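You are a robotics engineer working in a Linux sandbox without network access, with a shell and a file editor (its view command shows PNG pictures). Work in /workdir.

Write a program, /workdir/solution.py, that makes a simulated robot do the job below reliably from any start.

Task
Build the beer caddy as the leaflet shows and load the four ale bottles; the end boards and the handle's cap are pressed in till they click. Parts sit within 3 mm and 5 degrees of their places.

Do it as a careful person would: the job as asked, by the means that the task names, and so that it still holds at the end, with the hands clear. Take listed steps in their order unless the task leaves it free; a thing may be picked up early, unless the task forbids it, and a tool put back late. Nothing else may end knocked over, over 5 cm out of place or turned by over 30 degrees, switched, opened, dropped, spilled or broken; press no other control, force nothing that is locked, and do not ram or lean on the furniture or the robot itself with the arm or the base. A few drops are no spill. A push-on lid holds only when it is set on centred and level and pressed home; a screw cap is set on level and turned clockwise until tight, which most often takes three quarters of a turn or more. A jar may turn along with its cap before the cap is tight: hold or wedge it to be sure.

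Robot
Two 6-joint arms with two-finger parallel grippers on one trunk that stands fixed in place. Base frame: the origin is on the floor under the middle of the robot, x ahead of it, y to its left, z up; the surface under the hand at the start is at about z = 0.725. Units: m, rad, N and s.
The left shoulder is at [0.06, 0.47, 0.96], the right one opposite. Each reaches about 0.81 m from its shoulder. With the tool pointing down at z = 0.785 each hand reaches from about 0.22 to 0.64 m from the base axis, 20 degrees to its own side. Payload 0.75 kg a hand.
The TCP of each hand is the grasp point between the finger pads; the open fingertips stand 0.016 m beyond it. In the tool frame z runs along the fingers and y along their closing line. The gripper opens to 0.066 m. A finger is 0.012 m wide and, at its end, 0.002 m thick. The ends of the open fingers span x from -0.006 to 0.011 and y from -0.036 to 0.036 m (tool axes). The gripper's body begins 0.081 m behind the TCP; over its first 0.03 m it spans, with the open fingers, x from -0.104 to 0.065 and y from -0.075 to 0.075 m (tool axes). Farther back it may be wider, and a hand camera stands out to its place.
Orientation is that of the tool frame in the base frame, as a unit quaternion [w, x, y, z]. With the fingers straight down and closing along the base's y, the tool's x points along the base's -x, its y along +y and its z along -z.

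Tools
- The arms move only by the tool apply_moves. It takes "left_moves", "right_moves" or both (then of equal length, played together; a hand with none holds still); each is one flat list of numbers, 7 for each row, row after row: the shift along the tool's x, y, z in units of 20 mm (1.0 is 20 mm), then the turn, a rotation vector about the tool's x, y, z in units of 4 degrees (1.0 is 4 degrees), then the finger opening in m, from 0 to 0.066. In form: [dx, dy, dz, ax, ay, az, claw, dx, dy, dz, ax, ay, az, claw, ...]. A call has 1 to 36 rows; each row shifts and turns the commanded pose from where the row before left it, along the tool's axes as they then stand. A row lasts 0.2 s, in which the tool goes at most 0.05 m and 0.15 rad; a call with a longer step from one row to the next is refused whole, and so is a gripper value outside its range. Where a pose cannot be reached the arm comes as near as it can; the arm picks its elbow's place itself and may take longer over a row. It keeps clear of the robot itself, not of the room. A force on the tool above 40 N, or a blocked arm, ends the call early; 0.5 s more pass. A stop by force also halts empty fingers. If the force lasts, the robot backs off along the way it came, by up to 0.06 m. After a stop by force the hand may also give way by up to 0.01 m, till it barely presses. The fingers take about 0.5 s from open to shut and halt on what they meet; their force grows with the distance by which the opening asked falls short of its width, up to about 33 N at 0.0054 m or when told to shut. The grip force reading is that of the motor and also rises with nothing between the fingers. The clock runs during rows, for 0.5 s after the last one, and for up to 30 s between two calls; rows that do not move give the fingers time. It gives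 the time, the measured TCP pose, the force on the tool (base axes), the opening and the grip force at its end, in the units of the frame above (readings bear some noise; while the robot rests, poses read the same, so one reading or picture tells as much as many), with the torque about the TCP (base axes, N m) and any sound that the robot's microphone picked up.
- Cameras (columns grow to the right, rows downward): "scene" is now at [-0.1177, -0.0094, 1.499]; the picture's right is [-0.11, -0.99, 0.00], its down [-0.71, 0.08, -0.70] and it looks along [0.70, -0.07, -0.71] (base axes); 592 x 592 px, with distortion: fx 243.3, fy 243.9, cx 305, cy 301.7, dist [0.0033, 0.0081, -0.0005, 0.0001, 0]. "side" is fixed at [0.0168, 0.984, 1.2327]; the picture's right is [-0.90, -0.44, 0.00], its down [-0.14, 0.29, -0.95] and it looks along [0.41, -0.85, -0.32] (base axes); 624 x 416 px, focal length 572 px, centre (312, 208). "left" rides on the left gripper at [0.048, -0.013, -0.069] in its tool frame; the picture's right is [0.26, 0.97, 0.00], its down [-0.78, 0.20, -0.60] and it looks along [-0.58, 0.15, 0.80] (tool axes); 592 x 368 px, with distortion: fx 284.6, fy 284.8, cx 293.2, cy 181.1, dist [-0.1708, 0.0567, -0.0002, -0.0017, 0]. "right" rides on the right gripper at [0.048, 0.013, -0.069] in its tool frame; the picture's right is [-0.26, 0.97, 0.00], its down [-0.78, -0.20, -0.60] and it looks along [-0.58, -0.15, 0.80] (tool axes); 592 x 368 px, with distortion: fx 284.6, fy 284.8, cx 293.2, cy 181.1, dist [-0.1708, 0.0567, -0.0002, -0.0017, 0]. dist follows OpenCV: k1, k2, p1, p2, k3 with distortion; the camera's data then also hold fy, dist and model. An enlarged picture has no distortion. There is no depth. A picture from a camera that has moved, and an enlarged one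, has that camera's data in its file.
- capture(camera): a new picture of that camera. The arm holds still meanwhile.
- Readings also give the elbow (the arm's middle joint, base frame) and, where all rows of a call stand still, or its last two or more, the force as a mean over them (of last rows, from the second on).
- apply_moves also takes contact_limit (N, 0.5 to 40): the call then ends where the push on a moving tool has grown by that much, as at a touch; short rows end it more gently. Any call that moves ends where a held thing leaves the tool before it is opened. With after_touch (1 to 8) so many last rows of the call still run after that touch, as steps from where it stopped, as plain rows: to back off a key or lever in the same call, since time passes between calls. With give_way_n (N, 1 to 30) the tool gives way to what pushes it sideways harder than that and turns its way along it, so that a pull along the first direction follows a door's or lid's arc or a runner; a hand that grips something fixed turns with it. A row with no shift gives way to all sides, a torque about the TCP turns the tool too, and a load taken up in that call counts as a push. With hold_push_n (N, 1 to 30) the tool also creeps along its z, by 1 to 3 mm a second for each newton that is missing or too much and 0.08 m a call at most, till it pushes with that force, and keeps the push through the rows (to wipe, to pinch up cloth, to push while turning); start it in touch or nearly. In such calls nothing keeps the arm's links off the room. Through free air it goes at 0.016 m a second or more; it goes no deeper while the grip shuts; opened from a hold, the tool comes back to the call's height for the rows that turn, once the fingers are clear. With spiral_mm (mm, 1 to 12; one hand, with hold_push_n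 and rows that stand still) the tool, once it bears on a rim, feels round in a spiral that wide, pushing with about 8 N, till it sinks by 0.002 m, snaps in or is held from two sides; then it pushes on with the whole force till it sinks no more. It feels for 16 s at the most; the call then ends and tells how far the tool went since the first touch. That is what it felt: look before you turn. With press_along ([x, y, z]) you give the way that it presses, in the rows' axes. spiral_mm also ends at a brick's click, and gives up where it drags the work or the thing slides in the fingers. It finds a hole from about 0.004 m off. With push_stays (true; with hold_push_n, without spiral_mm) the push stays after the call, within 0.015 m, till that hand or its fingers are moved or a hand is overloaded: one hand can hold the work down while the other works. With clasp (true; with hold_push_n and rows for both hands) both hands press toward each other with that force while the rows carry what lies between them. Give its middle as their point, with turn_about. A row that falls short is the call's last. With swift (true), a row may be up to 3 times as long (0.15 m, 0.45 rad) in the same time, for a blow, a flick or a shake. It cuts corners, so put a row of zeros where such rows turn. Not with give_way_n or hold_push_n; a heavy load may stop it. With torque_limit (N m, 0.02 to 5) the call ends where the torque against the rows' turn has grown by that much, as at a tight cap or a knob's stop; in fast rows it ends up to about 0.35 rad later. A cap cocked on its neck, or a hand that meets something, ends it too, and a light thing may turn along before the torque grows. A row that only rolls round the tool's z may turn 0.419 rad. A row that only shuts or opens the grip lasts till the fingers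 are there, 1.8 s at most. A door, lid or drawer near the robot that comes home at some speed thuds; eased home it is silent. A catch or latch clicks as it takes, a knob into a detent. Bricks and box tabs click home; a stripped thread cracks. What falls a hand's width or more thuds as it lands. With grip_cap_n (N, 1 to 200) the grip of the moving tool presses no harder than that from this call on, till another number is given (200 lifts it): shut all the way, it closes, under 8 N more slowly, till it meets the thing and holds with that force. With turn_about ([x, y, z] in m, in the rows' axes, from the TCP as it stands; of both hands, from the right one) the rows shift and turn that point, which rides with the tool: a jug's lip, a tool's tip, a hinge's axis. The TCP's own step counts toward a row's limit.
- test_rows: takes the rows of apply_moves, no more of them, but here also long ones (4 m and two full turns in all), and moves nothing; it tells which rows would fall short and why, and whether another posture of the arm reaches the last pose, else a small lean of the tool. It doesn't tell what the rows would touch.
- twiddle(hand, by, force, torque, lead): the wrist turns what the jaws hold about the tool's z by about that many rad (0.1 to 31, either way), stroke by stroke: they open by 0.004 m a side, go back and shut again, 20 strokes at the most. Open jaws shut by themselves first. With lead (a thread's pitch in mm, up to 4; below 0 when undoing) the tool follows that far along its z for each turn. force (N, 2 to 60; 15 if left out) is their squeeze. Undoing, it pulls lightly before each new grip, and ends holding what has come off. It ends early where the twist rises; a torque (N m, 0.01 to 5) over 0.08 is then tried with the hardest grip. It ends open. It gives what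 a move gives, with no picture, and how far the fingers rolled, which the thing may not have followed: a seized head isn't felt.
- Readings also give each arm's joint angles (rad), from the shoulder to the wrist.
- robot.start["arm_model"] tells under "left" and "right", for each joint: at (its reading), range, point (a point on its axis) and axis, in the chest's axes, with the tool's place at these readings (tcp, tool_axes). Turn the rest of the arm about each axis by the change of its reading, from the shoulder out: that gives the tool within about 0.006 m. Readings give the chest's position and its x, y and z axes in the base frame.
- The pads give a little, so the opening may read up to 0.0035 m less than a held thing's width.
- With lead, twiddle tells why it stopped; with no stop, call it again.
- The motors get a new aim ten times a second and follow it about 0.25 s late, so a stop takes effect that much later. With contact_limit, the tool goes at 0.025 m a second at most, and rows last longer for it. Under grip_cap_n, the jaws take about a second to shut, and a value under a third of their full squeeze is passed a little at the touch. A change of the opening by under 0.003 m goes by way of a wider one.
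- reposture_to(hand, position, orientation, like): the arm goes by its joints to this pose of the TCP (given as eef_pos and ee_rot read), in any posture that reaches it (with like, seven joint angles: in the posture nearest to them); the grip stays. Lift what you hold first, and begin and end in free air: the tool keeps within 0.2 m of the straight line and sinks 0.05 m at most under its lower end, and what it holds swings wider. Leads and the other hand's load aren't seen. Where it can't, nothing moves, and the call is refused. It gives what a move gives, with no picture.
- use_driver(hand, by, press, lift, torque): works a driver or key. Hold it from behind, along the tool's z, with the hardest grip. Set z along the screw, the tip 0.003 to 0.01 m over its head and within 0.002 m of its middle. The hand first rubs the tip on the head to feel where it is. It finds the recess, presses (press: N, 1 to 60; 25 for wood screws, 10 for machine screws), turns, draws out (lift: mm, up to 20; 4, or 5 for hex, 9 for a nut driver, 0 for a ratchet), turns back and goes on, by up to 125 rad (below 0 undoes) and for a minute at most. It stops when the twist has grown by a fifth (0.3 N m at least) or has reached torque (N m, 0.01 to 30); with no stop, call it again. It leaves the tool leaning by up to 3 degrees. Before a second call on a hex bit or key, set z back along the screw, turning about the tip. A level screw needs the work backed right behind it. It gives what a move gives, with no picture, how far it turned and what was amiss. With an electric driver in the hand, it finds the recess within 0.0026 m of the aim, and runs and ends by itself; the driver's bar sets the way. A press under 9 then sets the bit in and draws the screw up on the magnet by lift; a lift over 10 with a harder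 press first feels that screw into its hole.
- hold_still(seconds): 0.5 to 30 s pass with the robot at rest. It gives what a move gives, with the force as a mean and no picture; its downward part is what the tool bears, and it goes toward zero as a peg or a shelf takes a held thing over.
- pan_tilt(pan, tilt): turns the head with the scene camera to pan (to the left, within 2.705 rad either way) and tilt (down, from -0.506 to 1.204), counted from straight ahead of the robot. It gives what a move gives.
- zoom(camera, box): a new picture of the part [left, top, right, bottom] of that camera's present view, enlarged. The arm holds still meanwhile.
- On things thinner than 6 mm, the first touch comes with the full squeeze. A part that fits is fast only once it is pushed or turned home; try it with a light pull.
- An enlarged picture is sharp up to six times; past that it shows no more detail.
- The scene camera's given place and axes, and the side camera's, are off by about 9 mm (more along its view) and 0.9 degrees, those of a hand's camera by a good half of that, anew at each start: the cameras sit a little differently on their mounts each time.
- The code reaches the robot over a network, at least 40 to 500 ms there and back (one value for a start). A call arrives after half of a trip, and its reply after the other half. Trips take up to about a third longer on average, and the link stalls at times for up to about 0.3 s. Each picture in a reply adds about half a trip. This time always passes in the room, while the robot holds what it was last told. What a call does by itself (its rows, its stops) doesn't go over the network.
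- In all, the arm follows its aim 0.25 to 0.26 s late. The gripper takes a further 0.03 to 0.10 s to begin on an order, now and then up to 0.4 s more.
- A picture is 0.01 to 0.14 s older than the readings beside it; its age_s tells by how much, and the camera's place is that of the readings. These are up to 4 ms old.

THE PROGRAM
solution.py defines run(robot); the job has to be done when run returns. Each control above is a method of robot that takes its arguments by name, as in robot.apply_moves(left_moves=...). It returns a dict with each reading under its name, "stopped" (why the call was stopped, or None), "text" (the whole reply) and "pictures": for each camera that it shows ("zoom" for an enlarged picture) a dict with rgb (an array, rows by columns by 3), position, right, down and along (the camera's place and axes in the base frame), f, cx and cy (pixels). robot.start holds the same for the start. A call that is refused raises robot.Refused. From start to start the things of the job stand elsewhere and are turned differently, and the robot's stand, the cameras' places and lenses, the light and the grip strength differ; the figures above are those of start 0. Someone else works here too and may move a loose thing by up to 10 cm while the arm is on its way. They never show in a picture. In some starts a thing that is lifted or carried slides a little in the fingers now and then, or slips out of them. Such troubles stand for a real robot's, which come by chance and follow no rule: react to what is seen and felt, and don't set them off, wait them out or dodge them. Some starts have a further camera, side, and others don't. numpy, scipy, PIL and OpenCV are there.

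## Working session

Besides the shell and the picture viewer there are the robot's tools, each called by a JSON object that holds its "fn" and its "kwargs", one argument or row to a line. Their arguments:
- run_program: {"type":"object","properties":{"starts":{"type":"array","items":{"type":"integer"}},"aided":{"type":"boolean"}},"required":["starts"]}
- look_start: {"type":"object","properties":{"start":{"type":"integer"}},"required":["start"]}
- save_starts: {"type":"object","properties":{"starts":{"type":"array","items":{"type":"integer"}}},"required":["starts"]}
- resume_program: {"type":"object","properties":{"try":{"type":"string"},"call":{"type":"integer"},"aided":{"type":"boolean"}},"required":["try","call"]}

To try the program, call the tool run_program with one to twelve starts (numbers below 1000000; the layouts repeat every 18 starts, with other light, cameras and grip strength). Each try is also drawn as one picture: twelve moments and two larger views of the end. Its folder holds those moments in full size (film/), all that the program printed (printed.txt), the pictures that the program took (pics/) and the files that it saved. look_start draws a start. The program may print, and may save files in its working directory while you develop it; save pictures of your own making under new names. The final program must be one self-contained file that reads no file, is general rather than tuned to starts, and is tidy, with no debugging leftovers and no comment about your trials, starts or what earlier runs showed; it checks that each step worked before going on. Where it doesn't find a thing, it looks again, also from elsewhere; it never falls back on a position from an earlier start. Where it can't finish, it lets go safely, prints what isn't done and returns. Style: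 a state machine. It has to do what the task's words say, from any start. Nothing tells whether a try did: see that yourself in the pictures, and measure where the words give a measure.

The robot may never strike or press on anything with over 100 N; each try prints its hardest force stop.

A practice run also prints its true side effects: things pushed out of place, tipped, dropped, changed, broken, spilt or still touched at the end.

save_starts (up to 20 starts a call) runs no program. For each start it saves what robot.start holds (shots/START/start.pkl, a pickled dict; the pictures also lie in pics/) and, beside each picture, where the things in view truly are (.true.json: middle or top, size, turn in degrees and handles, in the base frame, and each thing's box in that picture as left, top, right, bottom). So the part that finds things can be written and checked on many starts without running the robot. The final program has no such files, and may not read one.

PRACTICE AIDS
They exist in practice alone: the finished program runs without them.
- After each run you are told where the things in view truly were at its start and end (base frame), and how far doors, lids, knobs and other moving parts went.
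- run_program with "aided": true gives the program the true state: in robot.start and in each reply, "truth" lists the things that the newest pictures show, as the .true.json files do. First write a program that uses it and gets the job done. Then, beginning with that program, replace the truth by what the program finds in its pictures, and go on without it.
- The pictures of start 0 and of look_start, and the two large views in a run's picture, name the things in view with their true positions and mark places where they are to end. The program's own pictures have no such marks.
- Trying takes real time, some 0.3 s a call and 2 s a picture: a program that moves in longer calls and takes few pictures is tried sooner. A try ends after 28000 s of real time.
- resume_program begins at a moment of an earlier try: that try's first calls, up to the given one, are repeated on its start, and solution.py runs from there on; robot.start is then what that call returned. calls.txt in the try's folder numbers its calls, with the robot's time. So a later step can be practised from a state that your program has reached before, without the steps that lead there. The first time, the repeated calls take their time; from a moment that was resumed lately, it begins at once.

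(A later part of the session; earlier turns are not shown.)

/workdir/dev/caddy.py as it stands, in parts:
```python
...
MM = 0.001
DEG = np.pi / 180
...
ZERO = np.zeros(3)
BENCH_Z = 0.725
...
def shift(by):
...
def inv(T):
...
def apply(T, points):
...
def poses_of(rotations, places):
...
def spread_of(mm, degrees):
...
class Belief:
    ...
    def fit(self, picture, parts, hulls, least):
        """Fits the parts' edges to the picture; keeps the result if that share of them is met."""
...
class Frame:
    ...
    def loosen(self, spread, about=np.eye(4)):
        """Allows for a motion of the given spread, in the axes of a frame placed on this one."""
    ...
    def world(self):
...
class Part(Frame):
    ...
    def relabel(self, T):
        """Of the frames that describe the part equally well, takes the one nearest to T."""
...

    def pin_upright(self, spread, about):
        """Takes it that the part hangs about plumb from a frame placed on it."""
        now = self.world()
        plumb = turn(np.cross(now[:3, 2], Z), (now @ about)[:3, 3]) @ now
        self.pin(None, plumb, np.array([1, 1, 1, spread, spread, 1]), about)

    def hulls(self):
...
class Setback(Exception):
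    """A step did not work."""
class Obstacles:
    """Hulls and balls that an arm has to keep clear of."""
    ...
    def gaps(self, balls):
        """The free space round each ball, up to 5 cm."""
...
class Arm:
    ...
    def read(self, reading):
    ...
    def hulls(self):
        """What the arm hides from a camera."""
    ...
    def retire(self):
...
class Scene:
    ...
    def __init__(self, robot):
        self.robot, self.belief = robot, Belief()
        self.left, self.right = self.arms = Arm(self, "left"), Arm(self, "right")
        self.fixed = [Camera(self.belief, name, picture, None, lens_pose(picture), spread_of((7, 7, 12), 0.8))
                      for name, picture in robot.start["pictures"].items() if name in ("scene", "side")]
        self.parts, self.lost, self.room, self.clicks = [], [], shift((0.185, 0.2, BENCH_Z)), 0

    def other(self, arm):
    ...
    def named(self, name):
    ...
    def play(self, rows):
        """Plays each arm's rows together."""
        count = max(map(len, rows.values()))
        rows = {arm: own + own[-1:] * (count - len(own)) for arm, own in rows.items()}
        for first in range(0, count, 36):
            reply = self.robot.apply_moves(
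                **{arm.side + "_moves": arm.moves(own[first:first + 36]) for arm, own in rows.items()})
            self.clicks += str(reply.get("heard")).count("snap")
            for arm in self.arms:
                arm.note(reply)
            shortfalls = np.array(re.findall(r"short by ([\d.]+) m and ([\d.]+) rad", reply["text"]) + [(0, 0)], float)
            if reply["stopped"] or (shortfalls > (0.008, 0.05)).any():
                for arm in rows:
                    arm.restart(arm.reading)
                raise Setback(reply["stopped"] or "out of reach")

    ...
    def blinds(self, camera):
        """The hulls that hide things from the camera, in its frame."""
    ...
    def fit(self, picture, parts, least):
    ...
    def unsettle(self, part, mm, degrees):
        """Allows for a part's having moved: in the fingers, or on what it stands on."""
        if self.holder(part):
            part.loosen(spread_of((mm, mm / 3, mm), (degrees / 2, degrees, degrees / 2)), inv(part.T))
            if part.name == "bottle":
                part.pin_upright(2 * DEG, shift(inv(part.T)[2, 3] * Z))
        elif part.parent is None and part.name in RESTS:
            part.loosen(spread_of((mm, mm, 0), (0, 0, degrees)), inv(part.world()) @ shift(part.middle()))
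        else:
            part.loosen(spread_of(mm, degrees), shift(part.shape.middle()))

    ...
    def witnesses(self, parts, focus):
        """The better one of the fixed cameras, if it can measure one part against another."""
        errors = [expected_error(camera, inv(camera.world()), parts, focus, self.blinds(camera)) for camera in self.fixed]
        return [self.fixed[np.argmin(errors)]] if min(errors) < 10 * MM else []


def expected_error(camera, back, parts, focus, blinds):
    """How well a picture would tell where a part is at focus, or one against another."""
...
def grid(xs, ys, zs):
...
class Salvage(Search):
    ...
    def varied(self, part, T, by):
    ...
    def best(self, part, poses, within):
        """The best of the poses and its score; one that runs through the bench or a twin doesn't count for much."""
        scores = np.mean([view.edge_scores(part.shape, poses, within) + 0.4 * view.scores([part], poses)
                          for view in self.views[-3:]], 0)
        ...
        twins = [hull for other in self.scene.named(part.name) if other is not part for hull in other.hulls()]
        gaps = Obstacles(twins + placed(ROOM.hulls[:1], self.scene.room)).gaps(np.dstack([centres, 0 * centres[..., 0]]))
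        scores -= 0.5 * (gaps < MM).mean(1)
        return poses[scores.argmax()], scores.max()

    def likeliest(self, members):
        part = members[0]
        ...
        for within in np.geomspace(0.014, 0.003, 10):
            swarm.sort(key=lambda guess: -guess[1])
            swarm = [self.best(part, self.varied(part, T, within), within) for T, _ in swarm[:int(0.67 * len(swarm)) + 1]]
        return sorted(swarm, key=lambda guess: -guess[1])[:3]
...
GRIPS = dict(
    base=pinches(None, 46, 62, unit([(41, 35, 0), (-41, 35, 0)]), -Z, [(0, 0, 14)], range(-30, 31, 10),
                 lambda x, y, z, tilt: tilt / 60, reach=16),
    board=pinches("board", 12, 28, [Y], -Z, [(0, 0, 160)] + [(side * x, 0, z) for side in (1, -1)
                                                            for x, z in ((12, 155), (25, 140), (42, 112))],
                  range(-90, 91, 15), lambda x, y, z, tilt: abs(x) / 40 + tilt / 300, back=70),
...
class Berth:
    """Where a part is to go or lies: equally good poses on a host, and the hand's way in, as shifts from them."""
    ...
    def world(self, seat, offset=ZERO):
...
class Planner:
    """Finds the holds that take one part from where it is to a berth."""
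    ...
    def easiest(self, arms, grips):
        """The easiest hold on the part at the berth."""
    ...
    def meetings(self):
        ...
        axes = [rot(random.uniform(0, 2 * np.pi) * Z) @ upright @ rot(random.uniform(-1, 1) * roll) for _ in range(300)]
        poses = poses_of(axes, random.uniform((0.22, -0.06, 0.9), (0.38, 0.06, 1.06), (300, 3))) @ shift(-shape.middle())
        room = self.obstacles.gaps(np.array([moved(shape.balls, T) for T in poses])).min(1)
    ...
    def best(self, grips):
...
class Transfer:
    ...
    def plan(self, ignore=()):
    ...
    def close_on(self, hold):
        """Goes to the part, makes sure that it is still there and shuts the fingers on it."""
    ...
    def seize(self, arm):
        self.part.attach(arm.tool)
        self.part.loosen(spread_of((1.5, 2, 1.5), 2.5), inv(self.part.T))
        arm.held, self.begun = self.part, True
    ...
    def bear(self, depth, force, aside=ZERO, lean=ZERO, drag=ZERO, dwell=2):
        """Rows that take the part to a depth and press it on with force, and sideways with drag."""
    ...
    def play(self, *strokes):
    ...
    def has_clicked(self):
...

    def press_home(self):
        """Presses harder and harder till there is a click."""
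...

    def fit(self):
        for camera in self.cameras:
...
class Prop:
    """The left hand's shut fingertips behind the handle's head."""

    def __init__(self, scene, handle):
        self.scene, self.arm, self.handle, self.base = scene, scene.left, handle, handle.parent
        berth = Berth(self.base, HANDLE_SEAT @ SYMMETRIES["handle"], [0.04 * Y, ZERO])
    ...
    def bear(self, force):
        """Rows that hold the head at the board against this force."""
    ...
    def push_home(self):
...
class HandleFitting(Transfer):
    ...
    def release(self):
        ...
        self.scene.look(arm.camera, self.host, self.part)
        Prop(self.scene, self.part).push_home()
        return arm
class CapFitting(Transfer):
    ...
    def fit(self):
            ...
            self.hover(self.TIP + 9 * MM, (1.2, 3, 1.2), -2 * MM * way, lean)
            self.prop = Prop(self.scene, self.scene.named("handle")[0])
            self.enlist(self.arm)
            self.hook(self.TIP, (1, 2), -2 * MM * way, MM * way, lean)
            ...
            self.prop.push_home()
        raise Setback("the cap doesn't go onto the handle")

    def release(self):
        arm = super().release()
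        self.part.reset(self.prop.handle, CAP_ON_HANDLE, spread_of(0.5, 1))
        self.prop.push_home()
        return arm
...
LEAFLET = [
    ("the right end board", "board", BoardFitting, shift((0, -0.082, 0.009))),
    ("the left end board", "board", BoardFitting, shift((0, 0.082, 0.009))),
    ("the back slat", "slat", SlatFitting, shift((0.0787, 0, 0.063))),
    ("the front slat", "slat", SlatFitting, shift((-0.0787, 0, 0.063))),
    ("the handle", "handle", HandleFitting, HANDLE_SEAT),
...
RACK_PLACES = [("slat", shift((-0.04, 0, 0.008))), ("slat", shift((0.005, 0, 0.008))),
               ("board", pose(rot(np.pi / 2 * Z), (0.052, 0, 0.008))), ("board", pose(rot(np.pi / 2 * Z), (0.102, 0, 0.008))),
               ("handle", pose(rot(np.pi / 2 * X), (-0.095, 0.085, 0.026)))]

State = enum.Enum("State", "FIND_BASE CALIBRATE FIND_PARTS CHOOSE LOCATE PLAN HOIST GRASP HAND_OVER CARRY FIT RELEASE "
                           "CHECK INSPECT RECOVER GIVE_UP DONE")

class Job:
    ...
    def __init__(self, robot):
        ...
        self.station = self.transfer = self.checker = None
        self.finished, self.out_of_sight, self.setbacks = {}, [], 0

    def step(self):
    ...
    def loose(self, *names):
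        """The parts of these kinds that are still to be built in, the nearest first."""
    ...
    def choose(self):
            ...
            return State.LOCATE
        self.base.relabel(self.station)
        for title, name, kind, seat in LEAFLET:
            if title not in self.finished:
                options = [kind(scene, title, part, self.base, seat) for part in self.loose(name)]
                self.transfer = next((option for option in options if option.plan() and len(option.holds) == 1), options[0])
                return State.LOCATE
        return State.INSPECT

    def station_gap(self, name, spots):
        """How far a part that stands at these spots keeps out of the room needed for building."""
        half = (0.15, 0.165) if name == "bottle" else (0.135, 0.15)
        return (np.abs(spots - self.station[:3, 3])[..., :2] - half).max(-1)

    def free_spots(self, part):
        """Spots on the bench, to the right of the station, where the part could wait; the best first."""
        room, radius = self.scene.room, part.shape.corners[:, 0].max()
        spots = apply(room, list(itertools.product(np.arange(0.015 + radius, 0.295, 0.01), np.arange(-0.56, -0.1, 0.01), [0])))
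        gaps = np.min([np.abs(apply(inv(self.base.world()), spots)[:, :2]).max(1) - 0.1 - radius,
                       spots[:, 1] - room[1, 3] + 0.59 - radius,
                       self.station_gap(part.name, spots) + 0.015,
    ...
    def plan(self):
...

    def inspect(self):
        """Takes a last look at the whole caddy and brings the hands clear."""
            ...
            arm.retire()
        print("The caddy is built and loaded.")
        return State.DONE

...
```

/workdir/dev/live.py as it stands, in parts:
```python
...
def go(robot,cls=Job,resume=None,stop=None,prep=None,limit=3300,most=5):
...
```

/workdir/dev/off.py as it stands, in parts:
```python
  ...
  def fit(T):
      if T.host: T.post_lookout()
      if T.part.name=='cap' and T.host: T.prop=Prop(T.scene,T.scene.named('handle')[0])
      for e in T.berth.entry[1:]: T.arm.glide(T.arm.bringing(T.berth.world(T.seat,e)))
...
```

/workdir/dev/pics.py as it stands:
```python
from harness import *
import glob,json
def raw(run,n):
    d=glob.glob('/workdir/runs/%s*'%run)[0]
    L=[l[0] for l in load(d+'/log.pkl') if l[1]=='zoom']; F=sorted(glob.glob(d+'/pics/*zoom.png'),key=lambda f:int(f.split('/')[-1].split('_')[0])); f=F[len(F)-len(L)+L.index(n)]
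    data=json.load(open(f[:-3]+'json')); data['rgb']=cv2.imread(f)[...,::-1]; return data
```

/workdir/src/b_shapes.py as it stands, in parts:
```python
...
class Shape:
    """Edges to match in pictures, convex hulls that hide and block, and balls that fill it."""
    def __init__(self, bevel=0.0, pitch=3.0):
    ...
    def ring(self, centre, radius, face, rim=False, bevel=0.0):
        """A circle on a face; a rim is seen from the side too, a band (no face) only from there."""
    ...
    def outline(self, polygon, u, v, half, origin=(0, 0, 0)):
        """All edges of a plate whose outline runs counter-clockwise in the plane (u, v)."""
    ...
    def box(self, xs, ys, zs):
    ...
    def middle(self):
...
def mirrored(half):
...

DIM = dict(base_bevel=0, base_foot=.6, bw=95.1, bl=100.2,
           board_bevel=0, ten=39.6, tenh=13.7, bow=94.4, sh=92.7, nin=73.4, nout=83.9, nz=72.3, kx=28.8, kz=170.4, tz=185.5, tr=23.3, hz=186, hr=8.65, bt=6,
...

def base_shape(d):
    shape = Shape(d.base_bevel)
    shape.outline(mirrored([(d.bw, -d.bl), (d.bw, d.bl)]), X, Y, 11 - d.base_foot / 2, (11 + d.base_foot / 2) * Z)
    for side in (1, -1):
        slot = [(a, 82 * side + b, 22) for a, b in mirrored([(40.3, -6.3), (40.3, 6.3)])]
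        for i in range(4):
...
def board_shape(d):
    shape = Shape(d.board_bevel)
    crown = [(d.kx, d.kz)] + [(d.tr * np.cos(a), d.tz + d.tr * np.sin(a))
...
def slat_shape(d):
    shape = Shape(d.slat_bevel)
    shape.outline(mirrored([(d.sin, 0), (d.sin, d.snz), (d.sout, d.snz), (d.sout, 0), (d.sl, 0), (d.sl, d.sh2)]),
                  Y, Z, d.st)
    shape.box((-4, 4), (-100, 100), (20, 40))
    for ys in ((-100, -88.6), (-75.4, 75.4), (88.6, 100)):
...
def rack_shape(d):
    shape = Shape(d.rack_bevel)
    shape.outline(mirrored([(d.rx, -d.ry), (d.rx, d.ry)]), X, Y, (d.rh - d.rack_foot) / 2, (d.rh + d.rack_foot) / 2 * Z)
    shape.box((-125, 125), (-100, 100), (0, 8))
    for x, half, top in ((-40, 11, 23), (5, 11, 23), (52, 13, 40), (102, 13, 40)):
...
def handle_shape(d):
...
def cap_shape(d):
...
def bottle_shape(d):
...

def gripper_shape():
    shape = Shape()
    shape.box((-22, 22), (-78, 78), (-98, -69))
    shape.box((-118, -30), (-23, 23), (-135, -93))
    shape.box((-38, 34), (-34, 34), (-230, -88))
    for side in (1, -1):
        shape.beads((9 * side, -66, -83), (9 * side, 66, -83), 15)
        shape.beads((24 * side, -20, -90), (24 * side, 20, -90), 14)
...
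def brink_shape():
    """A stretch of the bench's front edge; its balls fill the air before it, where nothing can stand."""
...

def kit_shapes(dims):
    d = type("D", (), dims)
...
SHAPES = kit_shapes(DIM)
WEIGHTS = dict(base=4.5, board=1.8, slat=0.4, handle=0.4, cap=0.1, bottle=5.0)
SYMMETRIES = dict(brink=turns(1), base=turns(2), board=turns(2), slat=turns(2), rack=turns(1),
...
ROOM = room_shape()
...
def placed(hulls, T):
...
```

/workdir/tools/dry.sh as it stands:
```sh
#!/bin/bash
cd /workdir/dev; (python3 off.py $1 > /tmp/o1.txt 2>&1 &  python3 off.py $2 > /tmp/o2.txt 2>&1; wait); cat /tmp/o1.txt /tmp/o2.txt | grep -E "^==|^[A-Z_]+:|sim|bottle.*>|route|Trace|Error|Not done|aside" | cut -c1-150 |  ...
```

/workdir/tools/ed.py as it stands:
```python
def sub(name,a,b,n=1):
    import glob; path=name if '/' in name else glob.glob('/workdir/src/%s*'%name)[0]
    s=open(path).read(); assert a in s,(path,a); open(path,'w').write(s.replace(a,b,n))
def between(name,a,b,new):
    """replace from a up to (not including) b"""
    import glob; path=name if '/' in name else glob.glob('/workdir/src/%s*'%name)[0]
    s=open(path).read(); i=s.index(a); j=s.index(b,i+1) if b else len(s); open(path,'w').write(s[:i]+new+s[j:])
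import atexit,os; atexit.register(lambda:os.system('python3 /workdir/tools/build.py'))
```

```bash
cd /workdir/tools; cat > e.py <<'E'
from ed import *
import re
# --- cap tilt
sub('e','''    def pin_upright(self''','''    def slip(self, mm, degrees):
        """Allows for a held part's having moved in the fingers; the light cap hardly turns there."""
        self.loosen(spread_of(mm, np.multiply(degrees, 0.1 if self.name == "cap" else 1)), inv(self.T))

    def pin_upright(self''')
sub('g',"part.loosen(spread_of((mm, mm / 3, mm), (degrees / 2, degrees, degrees / 2)), inv(part.T))","part.slip((mm, mm / 3, mm), (degrees / 2, degrees, degrees / 2))")
sub('j',"self.part.loosen(spread_of((1.5, 2, 1.5), 2.5), inv(self.part.T))","self.part.slip((1.5, 2, 1.5), 2.5)")
# --- mending
sub('g',"        self.parts, self.lost, self.room, self.clicks = [], [], shift((0.185, 0.2, BENCH_Z)), 0\n","        self.parts, self.lost, self.room = [], [], shift((0.185, 0.2, BENCH_Z))\n        self.clicks = self.pops = 0\n")
sub('g','''.count("snap")\n''','''.count("snap")\n            self.pops += str(reply.get("heard")).count("pop")\n''')
between('j',"    def press_home(self):","    def fit(self):",'''    def press(self, clicks):
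        """Presses harder and harder till there have been more than so many clicks."""
        for force in (5, 8, 11, 15, 20):
            if self.scene.clicks == clicks:
                self.play(self.bear(0, force, dwell=3))
        self.play(self.bear(0, WEIGHTS[self.part.name]))

    def press_home(self):
        self.press(self.clicks)
        if not self.has_clicked():
            raise Setback(f"the {self.part.name} didn't click")

    def take_where_seated(self):
        berth = Berth(self.host, self.berth.seats, [ZERO])
        hold = Planner(self.scene, self.part, berth).easiest([self.holds[-1].arm], GRIPS[self.part.name])
        self.seat, hold.at = hold.at, berth.world(hold.at)
        self.scene.other(hold.arm).retire()
        self.close_on(hold)
        self.seize(hold.arm)

''')
sub('j','''            self.prop = Prop(self.scene, self.scene.named("handle")[0])\n''','''            self.prop = Prop(self.scene)\n''')
sub('j','''        raise Setback("the cap doesn't go onto the handle")
''','''        raise Setback("the cap doesn't go onto the handle")

    def take_where_seated(self):
        super().take_where_seated()
        self.prop = Prop(self.scene)
''')
sub('j',"Prop(self.scene, self.part).push_home()","Prop(self.scene).push_home()")
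sub('j',"""    def __init__(self, scene, handle):
        self.scene, self.arm,""","""    def __init__(self, scene):
        handle, = scene.named("handle")
        self.scene, self.arm,""")
sub('/workdir/dev/off.py',"Prop(T.scene,T.scene.named('handle')[0])","Prop(T.scene)")
sub('k','"CHECK INSPECT','"CHECK MEND INSPECT')
sub('k',"        self.finished, self.out_of_sight, self.setbacks = {}, [], 0\n","        self.finished, self.out_of_sight, self.mended, self.setbacks = {}, [], {}, 0\n")
between('k',"        self.base.relabel(self.station)\n","    def station_gap(",'''        self.base.relabel(self.station)
        for transfer in self.doubtful_joints():
            if self.mended.get(transfer) != scene.pops and scene.pops < self.MOST_SETBACKS:
                self.transfer, self.mended[transfer] = transfer, scene.pops
                return State.MEND
        for title, name, kind, seat in LEAFLET:
            if title not in self.finished:
                options = [kind(scene, title, part, self.base, seat) for part in self.loose(name)]
                direct = (option for option in options if option.plan() and len(option.holds) == 1)
                self.transfer = next(direct, options[0])
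                return State.LOCATE
        return State.INSPECT

    def doubtful_joints(self):
        """All that was clicked in, if one joint has popped open and hasn't clicked since."""
        joints = [transfer for transfer in self.finished.values() if transfer.CLICKS]
        return joints if self.scene.clicks - self.scene.pops < len(joints) else []

''')
sub('k','''    def inspect(self):''','''    def mend(self):
        """Presses a part home once more."""
        self.transfer.take_where_seated()
        self.transfer.press(self.scene.clicks)
        return State.RELEASE

    def inspect(self):''')
sub('k','''        print("The caddy is built and loaded.")\n''','''        print("Not done: a joint popped open." if self.doubtful_joints() else "The caddy is built and loaded.")\n''')
# --- long lines
sub('g',"""        errors = [expected_error(camera, inv(camera.world()), parts, focus, self.blinds(camera)) for camera in self.fixed]""","""        errors = [expected_error(camera, inv(camera.world()), parts, focus, self.blinds(camera))
                  for camera in self.fixed]""")
sub('h',"""        gaps = Obstacles(twins + placed(ROOM.hulls[:1], self.scene.room)).gaps(np.dstack([centres, 0 * centres[..., 0]]))
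        scores -= 0.5 * (gaps < MM).mean(1)""","""        solids = Obstacles(twins + placed(ROOM.hulls[:1], self.scene.room))
        scores -= 0.5 * (solids.gaps(np.dstack([centres, 0 * centres[..., 0]])) < MM).mean(1)""")
sub('h',"""            swarm.sort(key=lambda guess: -guess[1])
            swarm = [self.best(part, self.varied(part, T, within), within) for T, _ in swarm[:int(0.67 * len(swarm)) + 1]]""","""            fittest = sorted(swarm, key=lambda guess: -guess[1])[:int(0.67 * len(swarm)) + 1]
            swarm = [self.best(part, self.varied(part, T, within), within) for T, _ in fittest]""")
sub('i',"""        poses = poses_of(axes, random.uniform((0.22, -0.06, 0.9), (0.38, 0.06, 1.06), (300, 3))) @ shift(-shape.middle())""","""        places = random.uniform((0.22, -0.06, 0.9), (0.38, 0.06, 1.06), (300, 3))
        poses = poses_of(axes, places) @ shift(-shape.middle())""")
sub('k',"""(0.052, 0, 0.008))), ("board",""","""(0.052, 0, 0.008))),\n               ("board",""")
sub('k',"""        spots = apply(room, list(itertools.product(np.arange(0.015 + radius, 0.295, 0.01), np.arange(-0.56, -0.1, 0.01), [0])))""","""        spots = apply(room, grid(np.arange(15 + radius / MM, 295, 10), range(-560, -100, 10), [0]))""")
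# --- shapes
p='/workdir/src/b_shapes.py'; s=open(p).read()
i=s.index('DIM = dict('); j=s.index('def base_shape'); ns={}; exec(s[i:j],ns); s=s[:i]+s[j:]; open(p,'w').write(s)
sub('b','''    shape = Shape(d.base_bevel)
    shape.outline(mirrored([(d.bw, -d.bl), (d.bw, d.bl)]), X, Y, 11 - d.base_foot / 2, (11 + d.base_foot / 2) * Z)''','''    shape = Shape()
    shape.outline(mirrored([(95.1, -100.2), (95.1, 100.2)]), X, Y, 10.7, 11.3 * Z)''')
between('b',"    shape = Shape(d.board_bevel)","    for side in (1, -1):\n        shape.ring((0, d.bt",'''    shape = Shape()
    crown = [(28.8, 170.4)] + [(23.3 * np.cos(a), 185.5 + 23.3 * np.sin(a)) for a in np.arange(15, 90, 10) * DEG]
    flank = [(39.6, 0), (39.6, 13.7), (94.4, 13.7), (94.4, 92.7)]
    notch = [(83.9, 92.7), (83.9, 72.3), (73.4, 72.3), (73.4, 92.7)]
    shape.outline(mirrored(flank + notch + crown), X, Z, 6)
''')
between('b',"    shape = Shape(d.slat_bevel)","    shape.box((-4, 4), (-100",'''    shape = Shape(bevel=1.3)
    shape.outline(mirrored([(75.4, 0), (75.4, 20), (88.6, 20), (88.6, 0), (99.7, 0), (99.7, 40)]), Y, Z, 4.1)
''')
between('b',"    shape = Shape(d.rack_bevel)","    shape.box((-125, 125)",'''    shape = Shape()
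    shape.outline(mirrored([(125.1, -98.5), (125.1, 98.5)]), X, Y, 3.05, 3.75 * Z)
''')
between('b',"def kit_shapes(dims):","WEIGHTS = ",'''SHAPES = dict(brink=brink_shape(), base=base_shape(), board=board_shape(), slat=slat_shape(), rack=rack_shape(),
              handle=handle_shape(), cap=cap_shape(), bottle=bottle_shape())
''')
s=open(p).read(); s=s.replace('_shape(d):','_shape():'); s=re.sub(r'\bd\.(\w+)',lambda m:str(ns['DIM'][m[1]]),s); s=s.replace('(0 * Z,','(ZERO,').replace(' 0 * Z,',' ZERO,'); open(p,'w').write(s)
E
cp ../dev/caddy.py /tmp/caddy_old.py; PYTHONPATH=. python3 e.py; cd ../dev; cp /tmp/caddy_old.py caddy_old.py; cat > a_.py <<'E'
import caddy,caddy_old,numpy as np,ast,re,collections
for k in caddy.SHAPES:
    a,b=caddy.SHAPES[k],caddy_old.SHAPES[k]; print(k,np.allclose(a.edges,b.edges),np.allclose(a.limbs,b.limbs),np.allclose(a.corners,b.corners),end='; ')
src=open('caddy.py').read(); words=collections.Counter(re.findall(r'[A-Za-z_]\w*',src))
print([n.name for n in ast.walk(ast.parse(src)) if isinstance(n,(ast.FunctionDef,ast.ClassDef)) and words[n.name]<2])
print([n.attr for n in ast.walk(ast.parse(src)) if isinstance(n,ast.Attribute) and isinstance(n.ctx,ast.Store) and words[n.attr]<2],[n.id for n in ast.walk(ast.parse(src)) if isinstance(n,ast.Name) and isinstance(n.ctx,ast.Store) and words[n.id]<2])
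E
python3 a_.py; rm caddy_old.py; awk 'length>120' caddy.py; sed -n '/^def handle_shape/,/^@functools/p' caddy.py | grep -n "limb\|ring"
```

```text
brink True True True; base True True True; board True True True; slat True True True; rack True True True; handle True True True; cap True True True; bottle True True True; ['__len__', 'find_base', 'calibrate', 'find_parts', 'choose', 'locate', 'mend', 'inspect', 'recover', 'give_up']
[] []
3:    shape.limb(1, 8, 177, 8)
4:    shape.limb(182, 5.1, 190, 5.1)
5:    shape.limb(-9, 14.85, -1, 14.85)
6:    shape.ring(ZERO, 14.85, Z, True)
7:    shape.ring(-9.9 * Z, 14.85, -Z, True)
8:    shape.ring(-12.95 * Z, 11.9, -Z, True)
9:    shape.ring(193.8 * Z, 5.1, Z, True, 2)
20:    shape.limb(1, 14.8, 13, 14.8)
21:    shape.ring(1 * Z, 14.8, -Z, True, 0.5)
22:    shape.ring(20 * Z, 14.8, Z, True, 7)
31:    shape.limb(22, 30.2, 108, 30.2)
32:    shape.limb(122, 27.9, 148, 16.7)
33:    shape.limb(160, 13.7, 190, 12)
34:    shape.ring(206.7 * Z, 13.4, Z, True, 1.0)
35:    shape.ring(100.8 * Z, 30.2, ZERO, True)
```

```bash
cd /workdir; cat > dev/inject2.py <<'E'
"""practice: the whole job, with joints popped on purpose"""
from live import *
def inject(real=(),fake=()):
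    n=int(re.findall(r'start(\d+)',os.getcwd())[0]); todo=[1]
    f=Job.fit
    def fit(J):
        s=f(J); T=J.transfer; S=J.scene
        if n in real and T.title=='the left end board' and todo:
            todo.pop()
            for deg in (3,5,7,9):
                if not S.pops:
                    T.play(T.bear(0,8,lean=deg*DEG*X)); print('  POP try',deg,S.clicks,S.pops)
            T.play(T.bear(0,0)); print('  POP',S.clicks,S.pops)
        if n in fake and T.title=="the handle's cap" and todo: todo.pop(); S.pops+=1
        return s
    Job.fit=fit
E
cat > solution.py <<'E'
import sys; sys.path.insert(0,'/workdir/dev')
from inject2 import *
def run(robot):
    inject(real=[108],fake=[119]); go(robot,limit=3900,most=5)
E
tools/dry.sh "0" "17"
```

```text
== layout 0 [0. 0.] | route 47 1.6s left [0.16 0.78 1.08 0.83 1.24 1.49] [0.74 0.72 1.16 0.8 1.39 1.31] [0.6 0.24 0.9 ] [0.35 0.01 0.91] [9. 9.] |Not done: a joint popped open. | sim 1005 cpu 27 11 |
== layout 17 [-0.1 0. ] | aside cap[ 0.24 -0.22] cost 3.5 cpu 4 | aside bottle[ 0.42 -0.28] cost 0.5 cpu 1 |Not done: a joint popped open. | sim 1092 cpu 26 11 |
```

{"fn": "run_program", "kwargs": {
  "starts": [106,107,108,119],
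  "aided": true
}}

```text
start 106: the program ran to its end; ended at 240 s after 87 calls; force stops 0; side effects: ale is still touched; picture: runs/046_start106/film.png
truly, at the start (base frame, m): caddy base middle [0.515, 0.115, 0.736], turned -90.0 degrees; caddy slat middle [0.446, 0.359, 0.753], turned -92.0 degrees; caddy slat middle [0.491, 0.357, 0.753], turned -92.0 degrees; caddy handle middle [0.391, 0.355, 0.751], turned -2.0 degrees; ale bottle middle [0.39, -0.179, 0.828], turned -5.0 degrees; ale bottle middle [0.506, -0.066, 0.828], turned 99.0 degrees; ale bottle middle [0.371, 0.167, 0.828], turned 176.0 degrees; ale bottle middle [0.403, -0.088, 0.828], turned 175.0 degrees; caddy end board middle [0.538, 0.356, 0.837], turned -2.0 degrees; caddy end board middle [0.588, 0.355, 0.837], turned -2.0 degrees; handle end cap middle [0.363, 0.015, 0.734], turned -145.0 degrees; parts rack middle [0.486, 0.357, 0.745], turned -92.0 degrees; whole butter stick middle [0.39, 0.55, 0.747], turned -90.0 degrees; mill hopper middle [0.44, -0.275, 0.752], turned -90.0 degrees; egg middle [0.757, 0.498, 1.076], turned 17.0 degrees; butter board middle [0.39, 0.595, 0.728], turned -90.0 degrees
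truly, at the end (base frame, m): caddy base middle [0.515, 0.115, 0.736], turned -90.0 degrees; caddy slat middle [0.446, 0.359, 0.753], turned -92.0 degrees; caddy slat middle [0.491, 0.357, 0.753], turned -92.0 degrees; caddy handle middle [0.391, 0.355, 0.751], turned -2.0 degrees; ale bottle middle [0.39, -0.179, 0.828], turned -5.0 degrees; ale bottle middle [0.506, -0.066, 0.828], turned 99.0 degrees; ale bottle middle [0.291, -0.03, 0.861], turned 121.0 degrees; ale bottle middle [0.403, -0.088, 0.828], turned 175.0 degrees; caddy end board middle [0.538, 0.356, 0.837], turned -2.0 degrees; caddy end board middle [0.588, 0.355, 0.837], turned -2.0 degrees; handle end cap middle [0.363, 0.015, 0.734], turned -145.0 degrees; mill hopper middle [0.44, -0.275, 0.752], turned -90.0 degrees; mill drawer middle [0.428, -0.37, 0.746], turned -90.0 degrees; mill spindle middle [0.565, -0.28, 0.791], turned -90.0 degrees; spindle rest middle [0.565, -0.28, 0.733], turned -90.0 degrees; burr ring middle [0.565, -0.375, 0.735], turned -90.0 degrees
RECOVER 0

start 107: the program ran to its end; ended at 1375 s after 637 calls; force stops 0; side effects: none; picture: runs/046_start107/film.png
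truly, at the start (base frame, m): caddy base middle [0.411, -0.049, 0.736], turned 85.0 degrees; caddy slat middle [0.341, 0.193, 0.753], turned -94.0 degrees; caddy slat middle [0.386, 0.19, 0.753], turned -94.0 degrees; caddy handle middle [0.286, 0.192, 0.751], turned -4.0 degrees; ale bottle middle [0.362, -0.212, 0.828], turned -97.0 degrees; ale bottle middle [0.299, -0.322, 0.828], turned 89.0 degrees; ale bottle middle [0.468, -0.223, 0.828], turned -75.0 degrees; ale bottle middle [0.471, -0.334, 0.828], turned -84.0 degrees; caddy end board middle [0.433, 0.186, 0.837], turned -4.0 degrees; caddy end board middle [0.483, 0.182, 0.837], turned -4.0 degrees; handle end cap middle [0.248, -0.029, 0.734], turned 56.0 degrees; parts rack middle [0.381, 0.19, 0.745], turned -94.0 degrees; leaflet middle [0.623, -0.068, 0.83], turned -89.0 degrees; mill spindle middle [0.465, -0.43, 0.791], turned -90.0 degrees; egg middle [0.657, 0.348, 1.076], turned 17.0 degrees; mill hopper middle [0.34, -0.425, 0.752], turned -90.0 degrees
truly, at the end (base frame, m): caddy base middle [0.357, -0.033, 0.736], turned 89.0 degrees; caddy slat middle [0.436, -0.033, 0.807], turned -91.0 degrees; caddy slat middle [0.277, -0.032, 0.807], turned -91.0 degrees; caddy handle middle [0.357, -0.032, 0.918], turned -1.0 degrees; ale bottle middle [0.315, 0.004, 0.836], turned -67.0 degrees; ale bottle middle [0.397, 0.003, 0.836], turned 178.0 degrees; ale bottle middle [0.396, -0.068, 0.836], turned -75.0 degrees; ale bottle middle [0.314, -0.068, 0.836], turned -40.0 degrees; caddy end board middle [0.356, -0.115, 0.838], turned -90.0 degrees; caddy end board middle [0.358, 0.049, 0.838], turned -91.0 degrees; handle end cap middle [0.355, -0.132, 0.918], turned -1.0 degrees; egg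 middle [0.657, 0.348, 1.076], turned 17.0 degrees; side plate middle [0.665, 0.35, 1.06], turned 90.0 degrees; mill spindle middle [0.465, -0.43, 0.791], turned -90.0 degrees; mill hopper middle [0.34, -0.425, 0.752], turned -90.0 degrees; whole butter stick middle [0.29, 0.4, 0.747], turned -90.0 degrees
DONE 11

start 108: the program ran to its end; ended at 1484 s after 583 calls; force stops 0; side effects: none; picture: runs/046_start108/film.png
truly, at the start (base frame, m): caddy base middle [0.505, -0.047, 0.736], turned -89.0 degrees; caddy slat middle [0.455, 0.195, 0.753], turned -89.0 degrees; caddy slat middle [0.5, 0.195, 0.753], turned -89.0 degrees; caddy handle middle [0.401, 0.188, 0.751], turned 1.0 degrees; ale bottle middle [0.435, -0.204, 0.828], turned -90.0 degrees; ale bottle middle [0.455, -0.314, 0.828], turned -164.0 degrees; ale bottle middle [0.539, -0.2, 0.828], turned -94.0 degrees; ale bottle middle [0.582, -0.294, 0.828], turned -174.0 degrees; caddy end board middle [0.547, 0.196, 0.837], turned 1.0 degrees; caddy end board middle [0.597, 0.196, 0.837], turned 1.0 degrees; handle end cap middle [0.367, -0.261, 0.734], turned 41.0 degrees; mill hopper middle [0.44, -0.425, 0.752], turned -90.0 degrees; mill spindle middle [0.565, -0.43, 0.791], turned -90.0 degrees; parts rack middle [0.495, 0.195, 0.745], turned -89.0 degrees; spindle rest middle [0.565, -0.43, 0.733], turned -90.0 degrees; leaflet middle [0.726, -0.018, 0.83], turned -88.0 degrees
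truly, at the end (base frame, m): caddy base middle [0.409, -0.031, 0.736], turned -89.0 degrees; caddy slat middle [0.489, -0.03, 0.807], turned -89.0 degrees; caddy slat middle [0.33, -0.033, 0.807], turned -89.0 degrees; caddy handle middle [0.409, -0.03, 0.918], turned 1.0 degrees; ale bottle middle [0.367, 0.004, 0.836], turned -152.0 degrees; ale bottle middle [0.451, 0.004, 0.836], turned -87.0 degrees; ale bottle middle [0.45, -0.066, 0.836], turned -93.0 degrees; ale bottle middle [0.368, -0.068, 0.836], turned -159.0 degrees; caddy end board middle [0.411, -0.113, 0.838], turned -89.0 degrees; caddy end board middle [0.408, 0.051, 0.838], turned 91.0 degrees; handle end cap middle [0.411, -0.13, 0.918], turned 1.0 degrees; whole butter stick middle [0.39, 0.4, 0.747], turned -90.0 degrees; mill hopper middle [0.44, -0.425, 0.752], turned -90.0 degrees; butter board middle [0.39, 0.445, 0.728], turned -90.0 degrees; half butter stick middle [0.39, 0.522, 0.747], turned -90.0 degrees; mill spindle middle [0.565, -0.43, 0.791], turned -90.0 degrees
DONE 11

start 119: the program ran to its end; ended at 2436 s after 892 calls; force stops 0; side effects: none; picture: runs/046_start119/film.png
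truly, at the start (base frame, m): caddy base middle [0.515, 0.065, 0.736], turned -90.0 degrees; caddy slat middle [0.43, 0.295, 0.753], turned -87.0 degrees; caddy slat middle [0.475, 0.297, 0.753], turned -87.0 degrees; caddy handle middle [0.376, 0.287, 0.751], turned 3.0 degrees; ale bottle middle [0.401, -0.096, 0.828], turned 81.0 degrees; ale bottle middle [0.565, -0.191, 0.828], turned -89.0 degrees; ale bottle middle [0.57, -0.088, 0.828], turned 78.0 degrees; ale bottle middle [0.42, -0.239, 0.828], turned -75.0 degrees; caddy end board middle [0.522, 0.3, 0.837], turned 3.0 degrees; caddy end board middle [0.572, 0.303, 0.837], turned 3.0 degrees; handle end cap middle [0.469, -0.108, 0.734], turned -173.0 degrees; parts rack middle [0.47, 0.297, 0.745], turned -87.0 degrees; whole butter stick middle [0.39, 0.5, 0.747], turned -90.0 degrees; mill hopper middle [0.44, -0.325, 0.752], turned -90.0 degrees; butter board middle [0.39, 0.545, 0.728], turned -90.0 degrees; mill spindle middle [0.565, -0.33, 0.791], turned -90.0 degrees
truly, at the end (base frame, m): caddy base middle [0.413, 0.043, 0.736], turned -90.0 degrees; caddy slat middle [0.492, 0.044, 0.807], turned -90.0 degrees; caddy slat middle [0.334, 0.042, 0.807], turned -89.0 degrees; caddy handle middle [0.413, 0.044, 0.918], turned -180.0 degrees; ale bottle middle [0.453, 0.008, 0.836], turned 129.0 degrees; ale bottle middle [0.372, 0.008, 0.836], turned -75.0 degrees; ale bottle middle [0.372, 0.077, 0.836], turned 95.0 degrees; ale bottle middle [0.452, 0.078, 0.836], turned -60.0 degrees; caddy end board middle [0.413, -0.039, 0.838], turned 91.0 degrees; caddy end board middle [0.412, 0.125, 0.838], turned 91.0 degrees; handle end cap middle [0.413, -0.056, 0.918], turned 0.0 degrees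; mill hopper middle [0.44, -0.325, 0.752], turned -90.0 degrees; whole butter stick middle [0.39, 0.5, 0.747], turned -90.0 degrees; mill drawer middle [0.428, -0.42, 0.746], turned -90.0 degrees; mill spindle middle [0.565, -0.33, 0.791], turned -90.0 degrees; butter board middle [0.39, 0.545, 0.728], turned -90.0 degrees
DONE 11
```

```bash
cd /workdir; python3 tools/sum.py | cut -c1-2500; grep POP runs/046*/log.txt; cd dev; python3 capst.py 046;  python3 gaps.py 8 046
```

```text
== 046_start106
aside bottle@58[>{HAND_OVER: the bottle has moved}{PLAN: there is no way to move the bottle}{PLAN: there is no way to move the bottle}{PLAN: there is no way to move the bottle}{PLAN: there is no way to move the bottle}{END RECOVER call 87 t 239 cpu 39 finished 0}]
== 046_start108
base@68[] right board@91[>h*] left board@139[h*] back slat@179[ww] front slat@227[] handle@263[hh] handle's cap@324[] aside bottle@329[] handle's cap@353[h*] back left bottle@392[h] back right bottle@441[h] front left bottle@484[hw] front right bottle@534[h{END DONE call 583 t 1483 cpu 81 finished 11}]
== 046_start107
aside cap@59[] base@82[] right board@101[h*] left board@144[h*] back slat@179[] front slat@223[] handle@265[hh] handle's cap@330[] aside bottle@336[] handle's cap@359[] aside bottle@363[] handle's cap@384[h*] back left bottle@427[h] back right bottle@479[h] front left bottle@524[h] front right bottle@569[hwwwh{END DONE call 637 t 1375 cpu 90 finished 11}]
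== 046_start119
aside bottle@62[] base@84[{GRASP: the fingers shut to 0 mm, not on the base}] base@107[] right board@128[h*] left board@179[h*] back slat@238[{FIT: the left arm can't get there}{PLAN: there is no way to move the slat}] front slat@308[] handle@354[hhh] handle's cap@433[] aside bottle@438[] handle's cap@460[h*{!! call 553 t 1467.0 stopped in row 10 (right hand): the arm was blocked (hand on something outside); the commanded pose is now th}{MEND: stopped in row 10 (right hand): the arm was blocked (hand on something outside); the commanded pose is now the measured one}*{!! call 612 t 1663.9 stopped in row 8 (right hand): the arm was blocked; the commanded pose is now the measured one {'stopped in r}{MEND: stopped in row 8 (right hand): the arm was blocked; the commanded pose is now the measured one}] back left bottle@619[>h] back right bottle@688[h] front left bottle@742[{!! call 756 t 2068.1 stopped in row 10 (right hand): the held thing left the tool; the commanded pose is now the measured one {'st}{CARRY: stopped in row 10 (right hand): the held thing left the tool; the commanded pose is now the measured one}{GRASP: the bottle is no longer seen where it was}] front left bottle@787[hww] front right bottle@842[h{Not done: a joint popped open.}{END DONE call 892 t 2435 cpu 116 finished 11}]
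runs/046_start108/log.txt:  POP try 3 2 0
runs/046_start108/log.txt:  POP try 5 2 0
runs/046_start108/log.txt:  POP try 7 2 0
runs/046_start108/log.txt:  POP try 9 2 0
runs/046_start108/log.txt:  POP 2 0
46_start107 est [0.  0.1 0. ] [ 0.1 -0.3  0.1] true-nominal  0 -0 -0 -0 |  2/4(10,0) 0/2(0,1) 9/9(0,0)snap 1/-0(1,0)
46_start108 est [-0.1  0.1 -0. ] [-0.5 -0.2 -0.3] true-nominal  0 -0 -0 |  1/3(10,-0) -0/3(0,-0) 9/8(1,-1) 11/13(1,-0)snap 1/-1(0,-0)
46_start119 est [-0.3  0.1 -0.2] [ 0.1 10.3  0.1] true-nominal  -0 -0 -0 -0 -27 -34 -34 -34 -34 10 -40 -33 -33 -33 -33 11 |  1/4(10,0) 1/3(0,1) 8/7(1,-0) 12/12(1,0)snap 2/1(1,0) 9/9(-9,0) 12/14(-9,0) 16/17(-9,0) 17/20(-9,0) 1/2(-9,0)pop 5/8(-10,0) 11/13(-10,0) 16/17(-10,0) 21/24(-10,0) 0/1(-10,0)
046_start106 
046_start107 G cap:r 4 trunk@69#23; F cap:r 7 bottle@78#29; R cap:r 7 bottle@79#29; G slat:l 8 caddy@237#23; G cap:r 7 bottle@394#43
046_start108 
046_start119 G cap:r 2 bottle@468#38
```

```bash
cd /workdir; awk '/^CHOOSE call/{f=1} f' runs/046_start106/log.txt | cut -c1-230 | head -60; python3 tools/pm.py 046_start106 3 480 73 75 77 79 81 83
```

```text
CHOOSE call 58 t 152 cpu 18 None 
    route None 3.4s right [ 1.13  0.72  1.39 -2.79  0.36 -0.25] [0.48 0.71 1.43 2.19 0.6  0.81] [0.36 0.16 0.95] [ 0.59 -0.05  0.95] [9. 9.]
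    route None 3.5s right [ 1.13  0.72  1.39 -2.79  0.36 -0.25] [0.43 0.61 1.62 2.23 0.69 0.72] [0.36 0.16 0.95] [ 0.57 -0.09  0.95] [9.   7.65]
    route None 2.9s right [ 1.45  0.53  1.71 -1.58  1.14 -0.93] [0.54 0.64 1.73 2.85 0.62 0.25] [0.29 0.03 0.97] [ 0.57 -0.09  0.91] [9. 9.]
    route None 3.4s right [ 1.45  0.53  1.71 -1.58  1.14 -0.93] [0.54 0.64 1.73 2.85 0.62 0.25] [0.29 0.03 0.97] [ 0.57 -0.09  0.91] [9. 9.]
LOCATE call 58 t 152 cpu 34 aside bottle 
      see 59 scene bottle ok 0.88/184/z1 moved 0.5 mm 0.0 deg
      see 59 scene cap ok 0.80/108/z0 moved 0.2 mm 0.0 deg
      see 59 scene bottle ok 0.82/184/z1 moved 1.0 mm 0.0 deg
      see 59 scene bottle ok 0.77/57/z1 moved 0.4 mm 0.0 deg
      see 59 scene bottle ok 0.67/185/z2 0.71/185/z1 moved 1.4 mm 0.0 deg
      see 61 left bottle ok 0.67/181/z3 0.70/181/z3 0.71/181/z3 moved 3.0 mm 0.4 deg
PLAN call 61 t 172 cpu 35 aside bottle 
GRASP call 61 t 172 cpu 35 aside bottle l[  0  -5 158] z[ 0.7  0.7 -0.2][ 1.2  0.8  1.5 -1.1  1.7 -0.7] > r[  0  -4 203] z[ 0.3  0.  -0.9][ 1.2  0.5  0.9 -0.2  1.5 -2. ]
      see 63 left bottle ok 0.65/157/z3 0.67/157/z2 0.69/159/z2 moved 3.1 mm 0.3 deg
  grip left 66 0 -> 30.4
      see 68 left bottle ok 0.73/109/z1 moved 1.6 mm 0.6 deg
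PLAN call 68 t 196 cpu 35 aside bottle 
HAND_OVER call 68 t 196 cpu 36 aside bottle l[  0  -6 158] z[ 0.7  0.7 -0.2][ 1.2  0.7  1.5 -1.1  1.7 -0.8] > r[  0  -4 203] z[ 0.3 -0.1 -0.9][ 1.2  0.4  1.2 -0.3  1.5 -1.6]
      see 71 left bottle ok 0.37/112/z6 0.42/111/z6 0.59/113/z3 moved 15.9 mm 3.9 deg
      see 73 right bottle ok 0.38/170/z7 0.42/171/z6 0.61/172/z2 moved 15.0 mm 5.3 deg
      see 75 right bottle ok 0.63/34/z1 0.31/30/z2 0.75/30/z3 moved 19.7 mm 1.6 deg
HAND_OVER: the bottle has moved
RECOVER call 75 t 219 cpu 37 aside bottle 
      see 76 left bottle ok 0.72/105/z2 moved 3.4 mm 3.2 deg
      see 78 right bottle ok 0.70/162/z3 0.73/164/z2 moved 1.9 mm 0.8 deg
PLAN call 78 t 226 cpu 37 aside bottle 
PLAN: there is no way to move the bottle
RECOVER call 78 t 226 cpu 37 aside bottle 
      see 79 left bottle ok 0.78/112/z2 moved 2.2 mm 2.1 deg
      see 81 right bottle ok 0.65/162/z3 0.72/162/z2 moved 2.9 mm 0.8 deg
PLAN call 81 t 230 cpu 37 aside bottle 
PLAN: there is no way to move the bottle
RECOVER call 81 t 230 cpu 38 aside bottle 
      see 82 left bottle ok 0.69/102/z2 0.67/107/z1 0.69/102/z1 moved 3.1 mm 1.7 deg
      see 84 right bottle ok 0.76/160/z2 moved 1.9 mm 0.1 deg
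PLAN call 84 t 234 cpu 38 aside bottle 
PLAN: there is no way to move the bottle
RECOVER call 84 t 234 cpu 38 aside bottle 
      see 85 left bottle ok 0.81/114/z2 moved 3.3 mm 1.8 deg
      see 87 right bottle ok 0.41/151/z3 0.58/150/z3 0.61/151/z2 moved 4.1 mm 1.8 deg
PLAN call 87 t 239 cpu 38 aside bottle 
PLAN: there is no way to move the bottle
RECOVER call 87 t 239 cpu 39 aside bottle 
END RECOVER call 87 t 239 cpu 39 finished 0Traceback (most recent call last):
  File "/workdir/tools/pm.py", line 7, in <module>
    im=cv2.imread(f[0]) if f and int(c)>0 else np.ascontiguousarray(raw(run,abs(int(c)))['rgb'][...,::-1])
                                                                    ~~~^^^^^^^^^^^^^^^^^
  File "/workdir/dev/pics.py", line 5, in raw
    L=[l[0] for l in load(d+'/log.pkl') if l[1]=='zoom']; F=sorted(glob.glob(d+'/pics/*zoom.png'),key=lambda f:int(f.split('/')[-1].split('_')[0])); f=F[len(F)-len(L)+L.index(n)]
                                                                                                                                                                       ~~~~~~~^^^
ValueError: 77 is not in list
```

```bash
cd /workdir; grep -v "^      see" runs/046_start119/log.txt | awk '/FIT call .*back slat/{f=1} /LOCATE.*front slat/{exit} f' | cut -c1-200; grep -v "^      see" runs/046_start119/log.txt | awk '/^MEND/{f=1} /LOCATE.*back left/{exit} f' | cut -c1-160
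```

```text
FIT call 255 t 690 cpu 41 the back slat 
  watch 259 off [ 2.3  9.5 78. ] [ 0.2  9.4 70.5] rot [-2.6  1.5  0.7] doubt [0.3 1.1 0.8] caddy [402.6  30.2] 0.5
  watch 265 off [ 0.9 -0.5 54.1] [-0.6 -0.5 50.4] rot [-1.3 -0.6  0.5] doubt [0.3 1.1 0.8] caddy [402.8  30.2] 0.5
FIT: the left arm can't get there
RECOVER call 265 t 712 cpu 42 the back slat 
PLAN call 270 t 724 cpu 43 the back slat 
PLAN: there is no way to move the slat
RECOVER call 270 t 724 cpu 43 the back slat 
PLAN call 275 t 735 cpu 44 the back slat 
CARRY call 275 t 735 cpu 44 the back slat 
FIT call 278 t 757 cpu 44 the back slat 
  watch 282 off [ 0.7  1.  70.6] [ 1.4  1.  69.6] rot [ 0.4 -2.   0.2] doubt [0.1 0.3 0.2] caddy [402.7  30.1] 0.5
  watch 286 off [ 1.3 -0.5 44.9] [ 1.2 -0.5 44.5] rot [ 0.1 -0.3 -0. ] doubt [0.1 0.3 0.2] caddy [402.7  30.1] 0.5
  watch 292 off [ 0.6 -1.1 43.7] [ 0.2 -1.1 43.1] rot [ 0.2  0.  -0.1] doubt [0.1 0.3 0.2] caddy [402.8  30.3] 0.6
  watch 296 off [-1.1  1.  29. ] [-1.1  1.  27.3] rot [ 0.6  0.3 -0. ] doubt [0.1 0.3 0.2] caddy [402.8  30.3] 0.6
  watch 300 off [-0.4  1.1 15.1] [-0.2  1.1 13.9] rot [0.5 0.3 0.1] doubt [0.1 0.3 0.2] caddy [402.6  30.5] 0.7
  watch 304 off [-0.3  0.4 -0.4] [-0.2  0.4 -1. ] rot [0.2 0.2 0. ] doubt [0.1 0.3 0.2] caddy [402.5  30.6] 0.7
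RELEASE call 304 t 802 cpu 47 the back slat 
  grip left 305 0.026000000000000002 -> 25.9
CHECK call 306 t 809 cpu 47 the back slat 
  seated? [-0.1  0.3 -1.1 -0.3  0.1  0. ]
CHOOSE call 308 t 813 cpu 48 the back slat 
MEND call 504 t 1301 cpu 68 the right end board 
  grip left 513 0 -> 11.3
RELEASE call 519 t 1358 cpu 68 the right end board 
  grip left 520 0.028 -> 28.4
CHECK call 521 t 1364 cpu 68 the right end board 
  seated? [-1.  -0.2  0.8 -0.1  0.1  0.1]
CHOOSE call 523 t 1367 cpu 68 the right end board 
MEND call 523 t 1367 cpu 68 the left end board 
  grip left 529 0 -> 11.3
RELEASE call 535 t 1405 cpu 68 the left end board 
  grip left 536 0.028 -> 28.4
CHECK call 537 t 1411 cpu 68 the left end board 
  seated? [-0.4  0.2  0.5  0.1  0.2  0.1]
CHOOSE call 539 t 1415 cpu 69 the left end board 
MEND call 539 t 1415 cpu 69 the handle's cap 
  grip right 545 0 -> 28.9
   !! call 553 t 1467.0 stopped in row 10 (right hand): the arm was blocked (hand on something outside); the commanded pose is now the measured one {'heard': 'p
MEND: stopped in row 10 (right hand): the arm was blocked (hand on something outside); the commanded pose is now the measured one
RECOVER call 553 t 1467 cpu 69 the handle's cap 
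RELEASE call 554 t 1470 cpu 69 the handle's cap 
  grip right 555 0.048 -> 47.8
CHECK call 558 t 1483 cpu 69 the handle's cap 
  seated? [ 0.3  1.7  0.5 -0.1  0.  -0. ]
CHOOSE call 560 t 1489 cpu 70 the handle's cap 
MEND call 560 t 1489 cpu 70 the right end board 
  grip left 569 0 -> 11.3
RELEASE call 575 t 1544 cpu 70 the right end board 
  grip left 576 0.028 -> 28.4
CHECK call 577 t 1550 cpu 70 the right end board 
  seated? [ 0.9 -0.3 -1.7  0.1 -0.2  0.1]
CHOOSE call 579 t 1554 cpu 70 the right end board 
MEND call 579 t 1554 cpu 70 the left end board 
   !! call 585 t 1574.1 None {'heard': 'snap'}
  grip left 585 0 -> 11.3
RELEASE call 591 t 1591 cpu 71 the left end board 
  grip left 592 0.028 -> 28.4
CHECK call 593 t 1597 cpu 71 the left end board 
  seated? [-0.6  0.4  0.2 -0.3  0.2  0.2]
CHOOSE call 595 t 1601 cpu 71 the left end board 
MEND call 595 t 1601 cpu 71 the handle's cap 
  grip right 604 0 -> 28.1
   !! call 612 t 1663.9 stopped in row 8 (right hand): the arm was blocked; the commanded pose is now the measured one {'stopped in row 8 (right hand)': 'the ar
MEND: stopped in row 8 (right hand): the arm was blocked; the commanded pose is now the measured one
RECOVER call 612 t 1664 cpu 71 the handle's cap 
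RELEASE call 613 t 1667 cpu 71 the handle's cap 
  grip right 614 0.048 -> 48.3
CHECK call 617 t 1680 cpu 71 the handle's cap 
  seated? [ 0.3  6.3 -2.9  0.8  0.1  0. ]
CHOOSE call 619 t 1685 cpu 72 the handle's cap 
```

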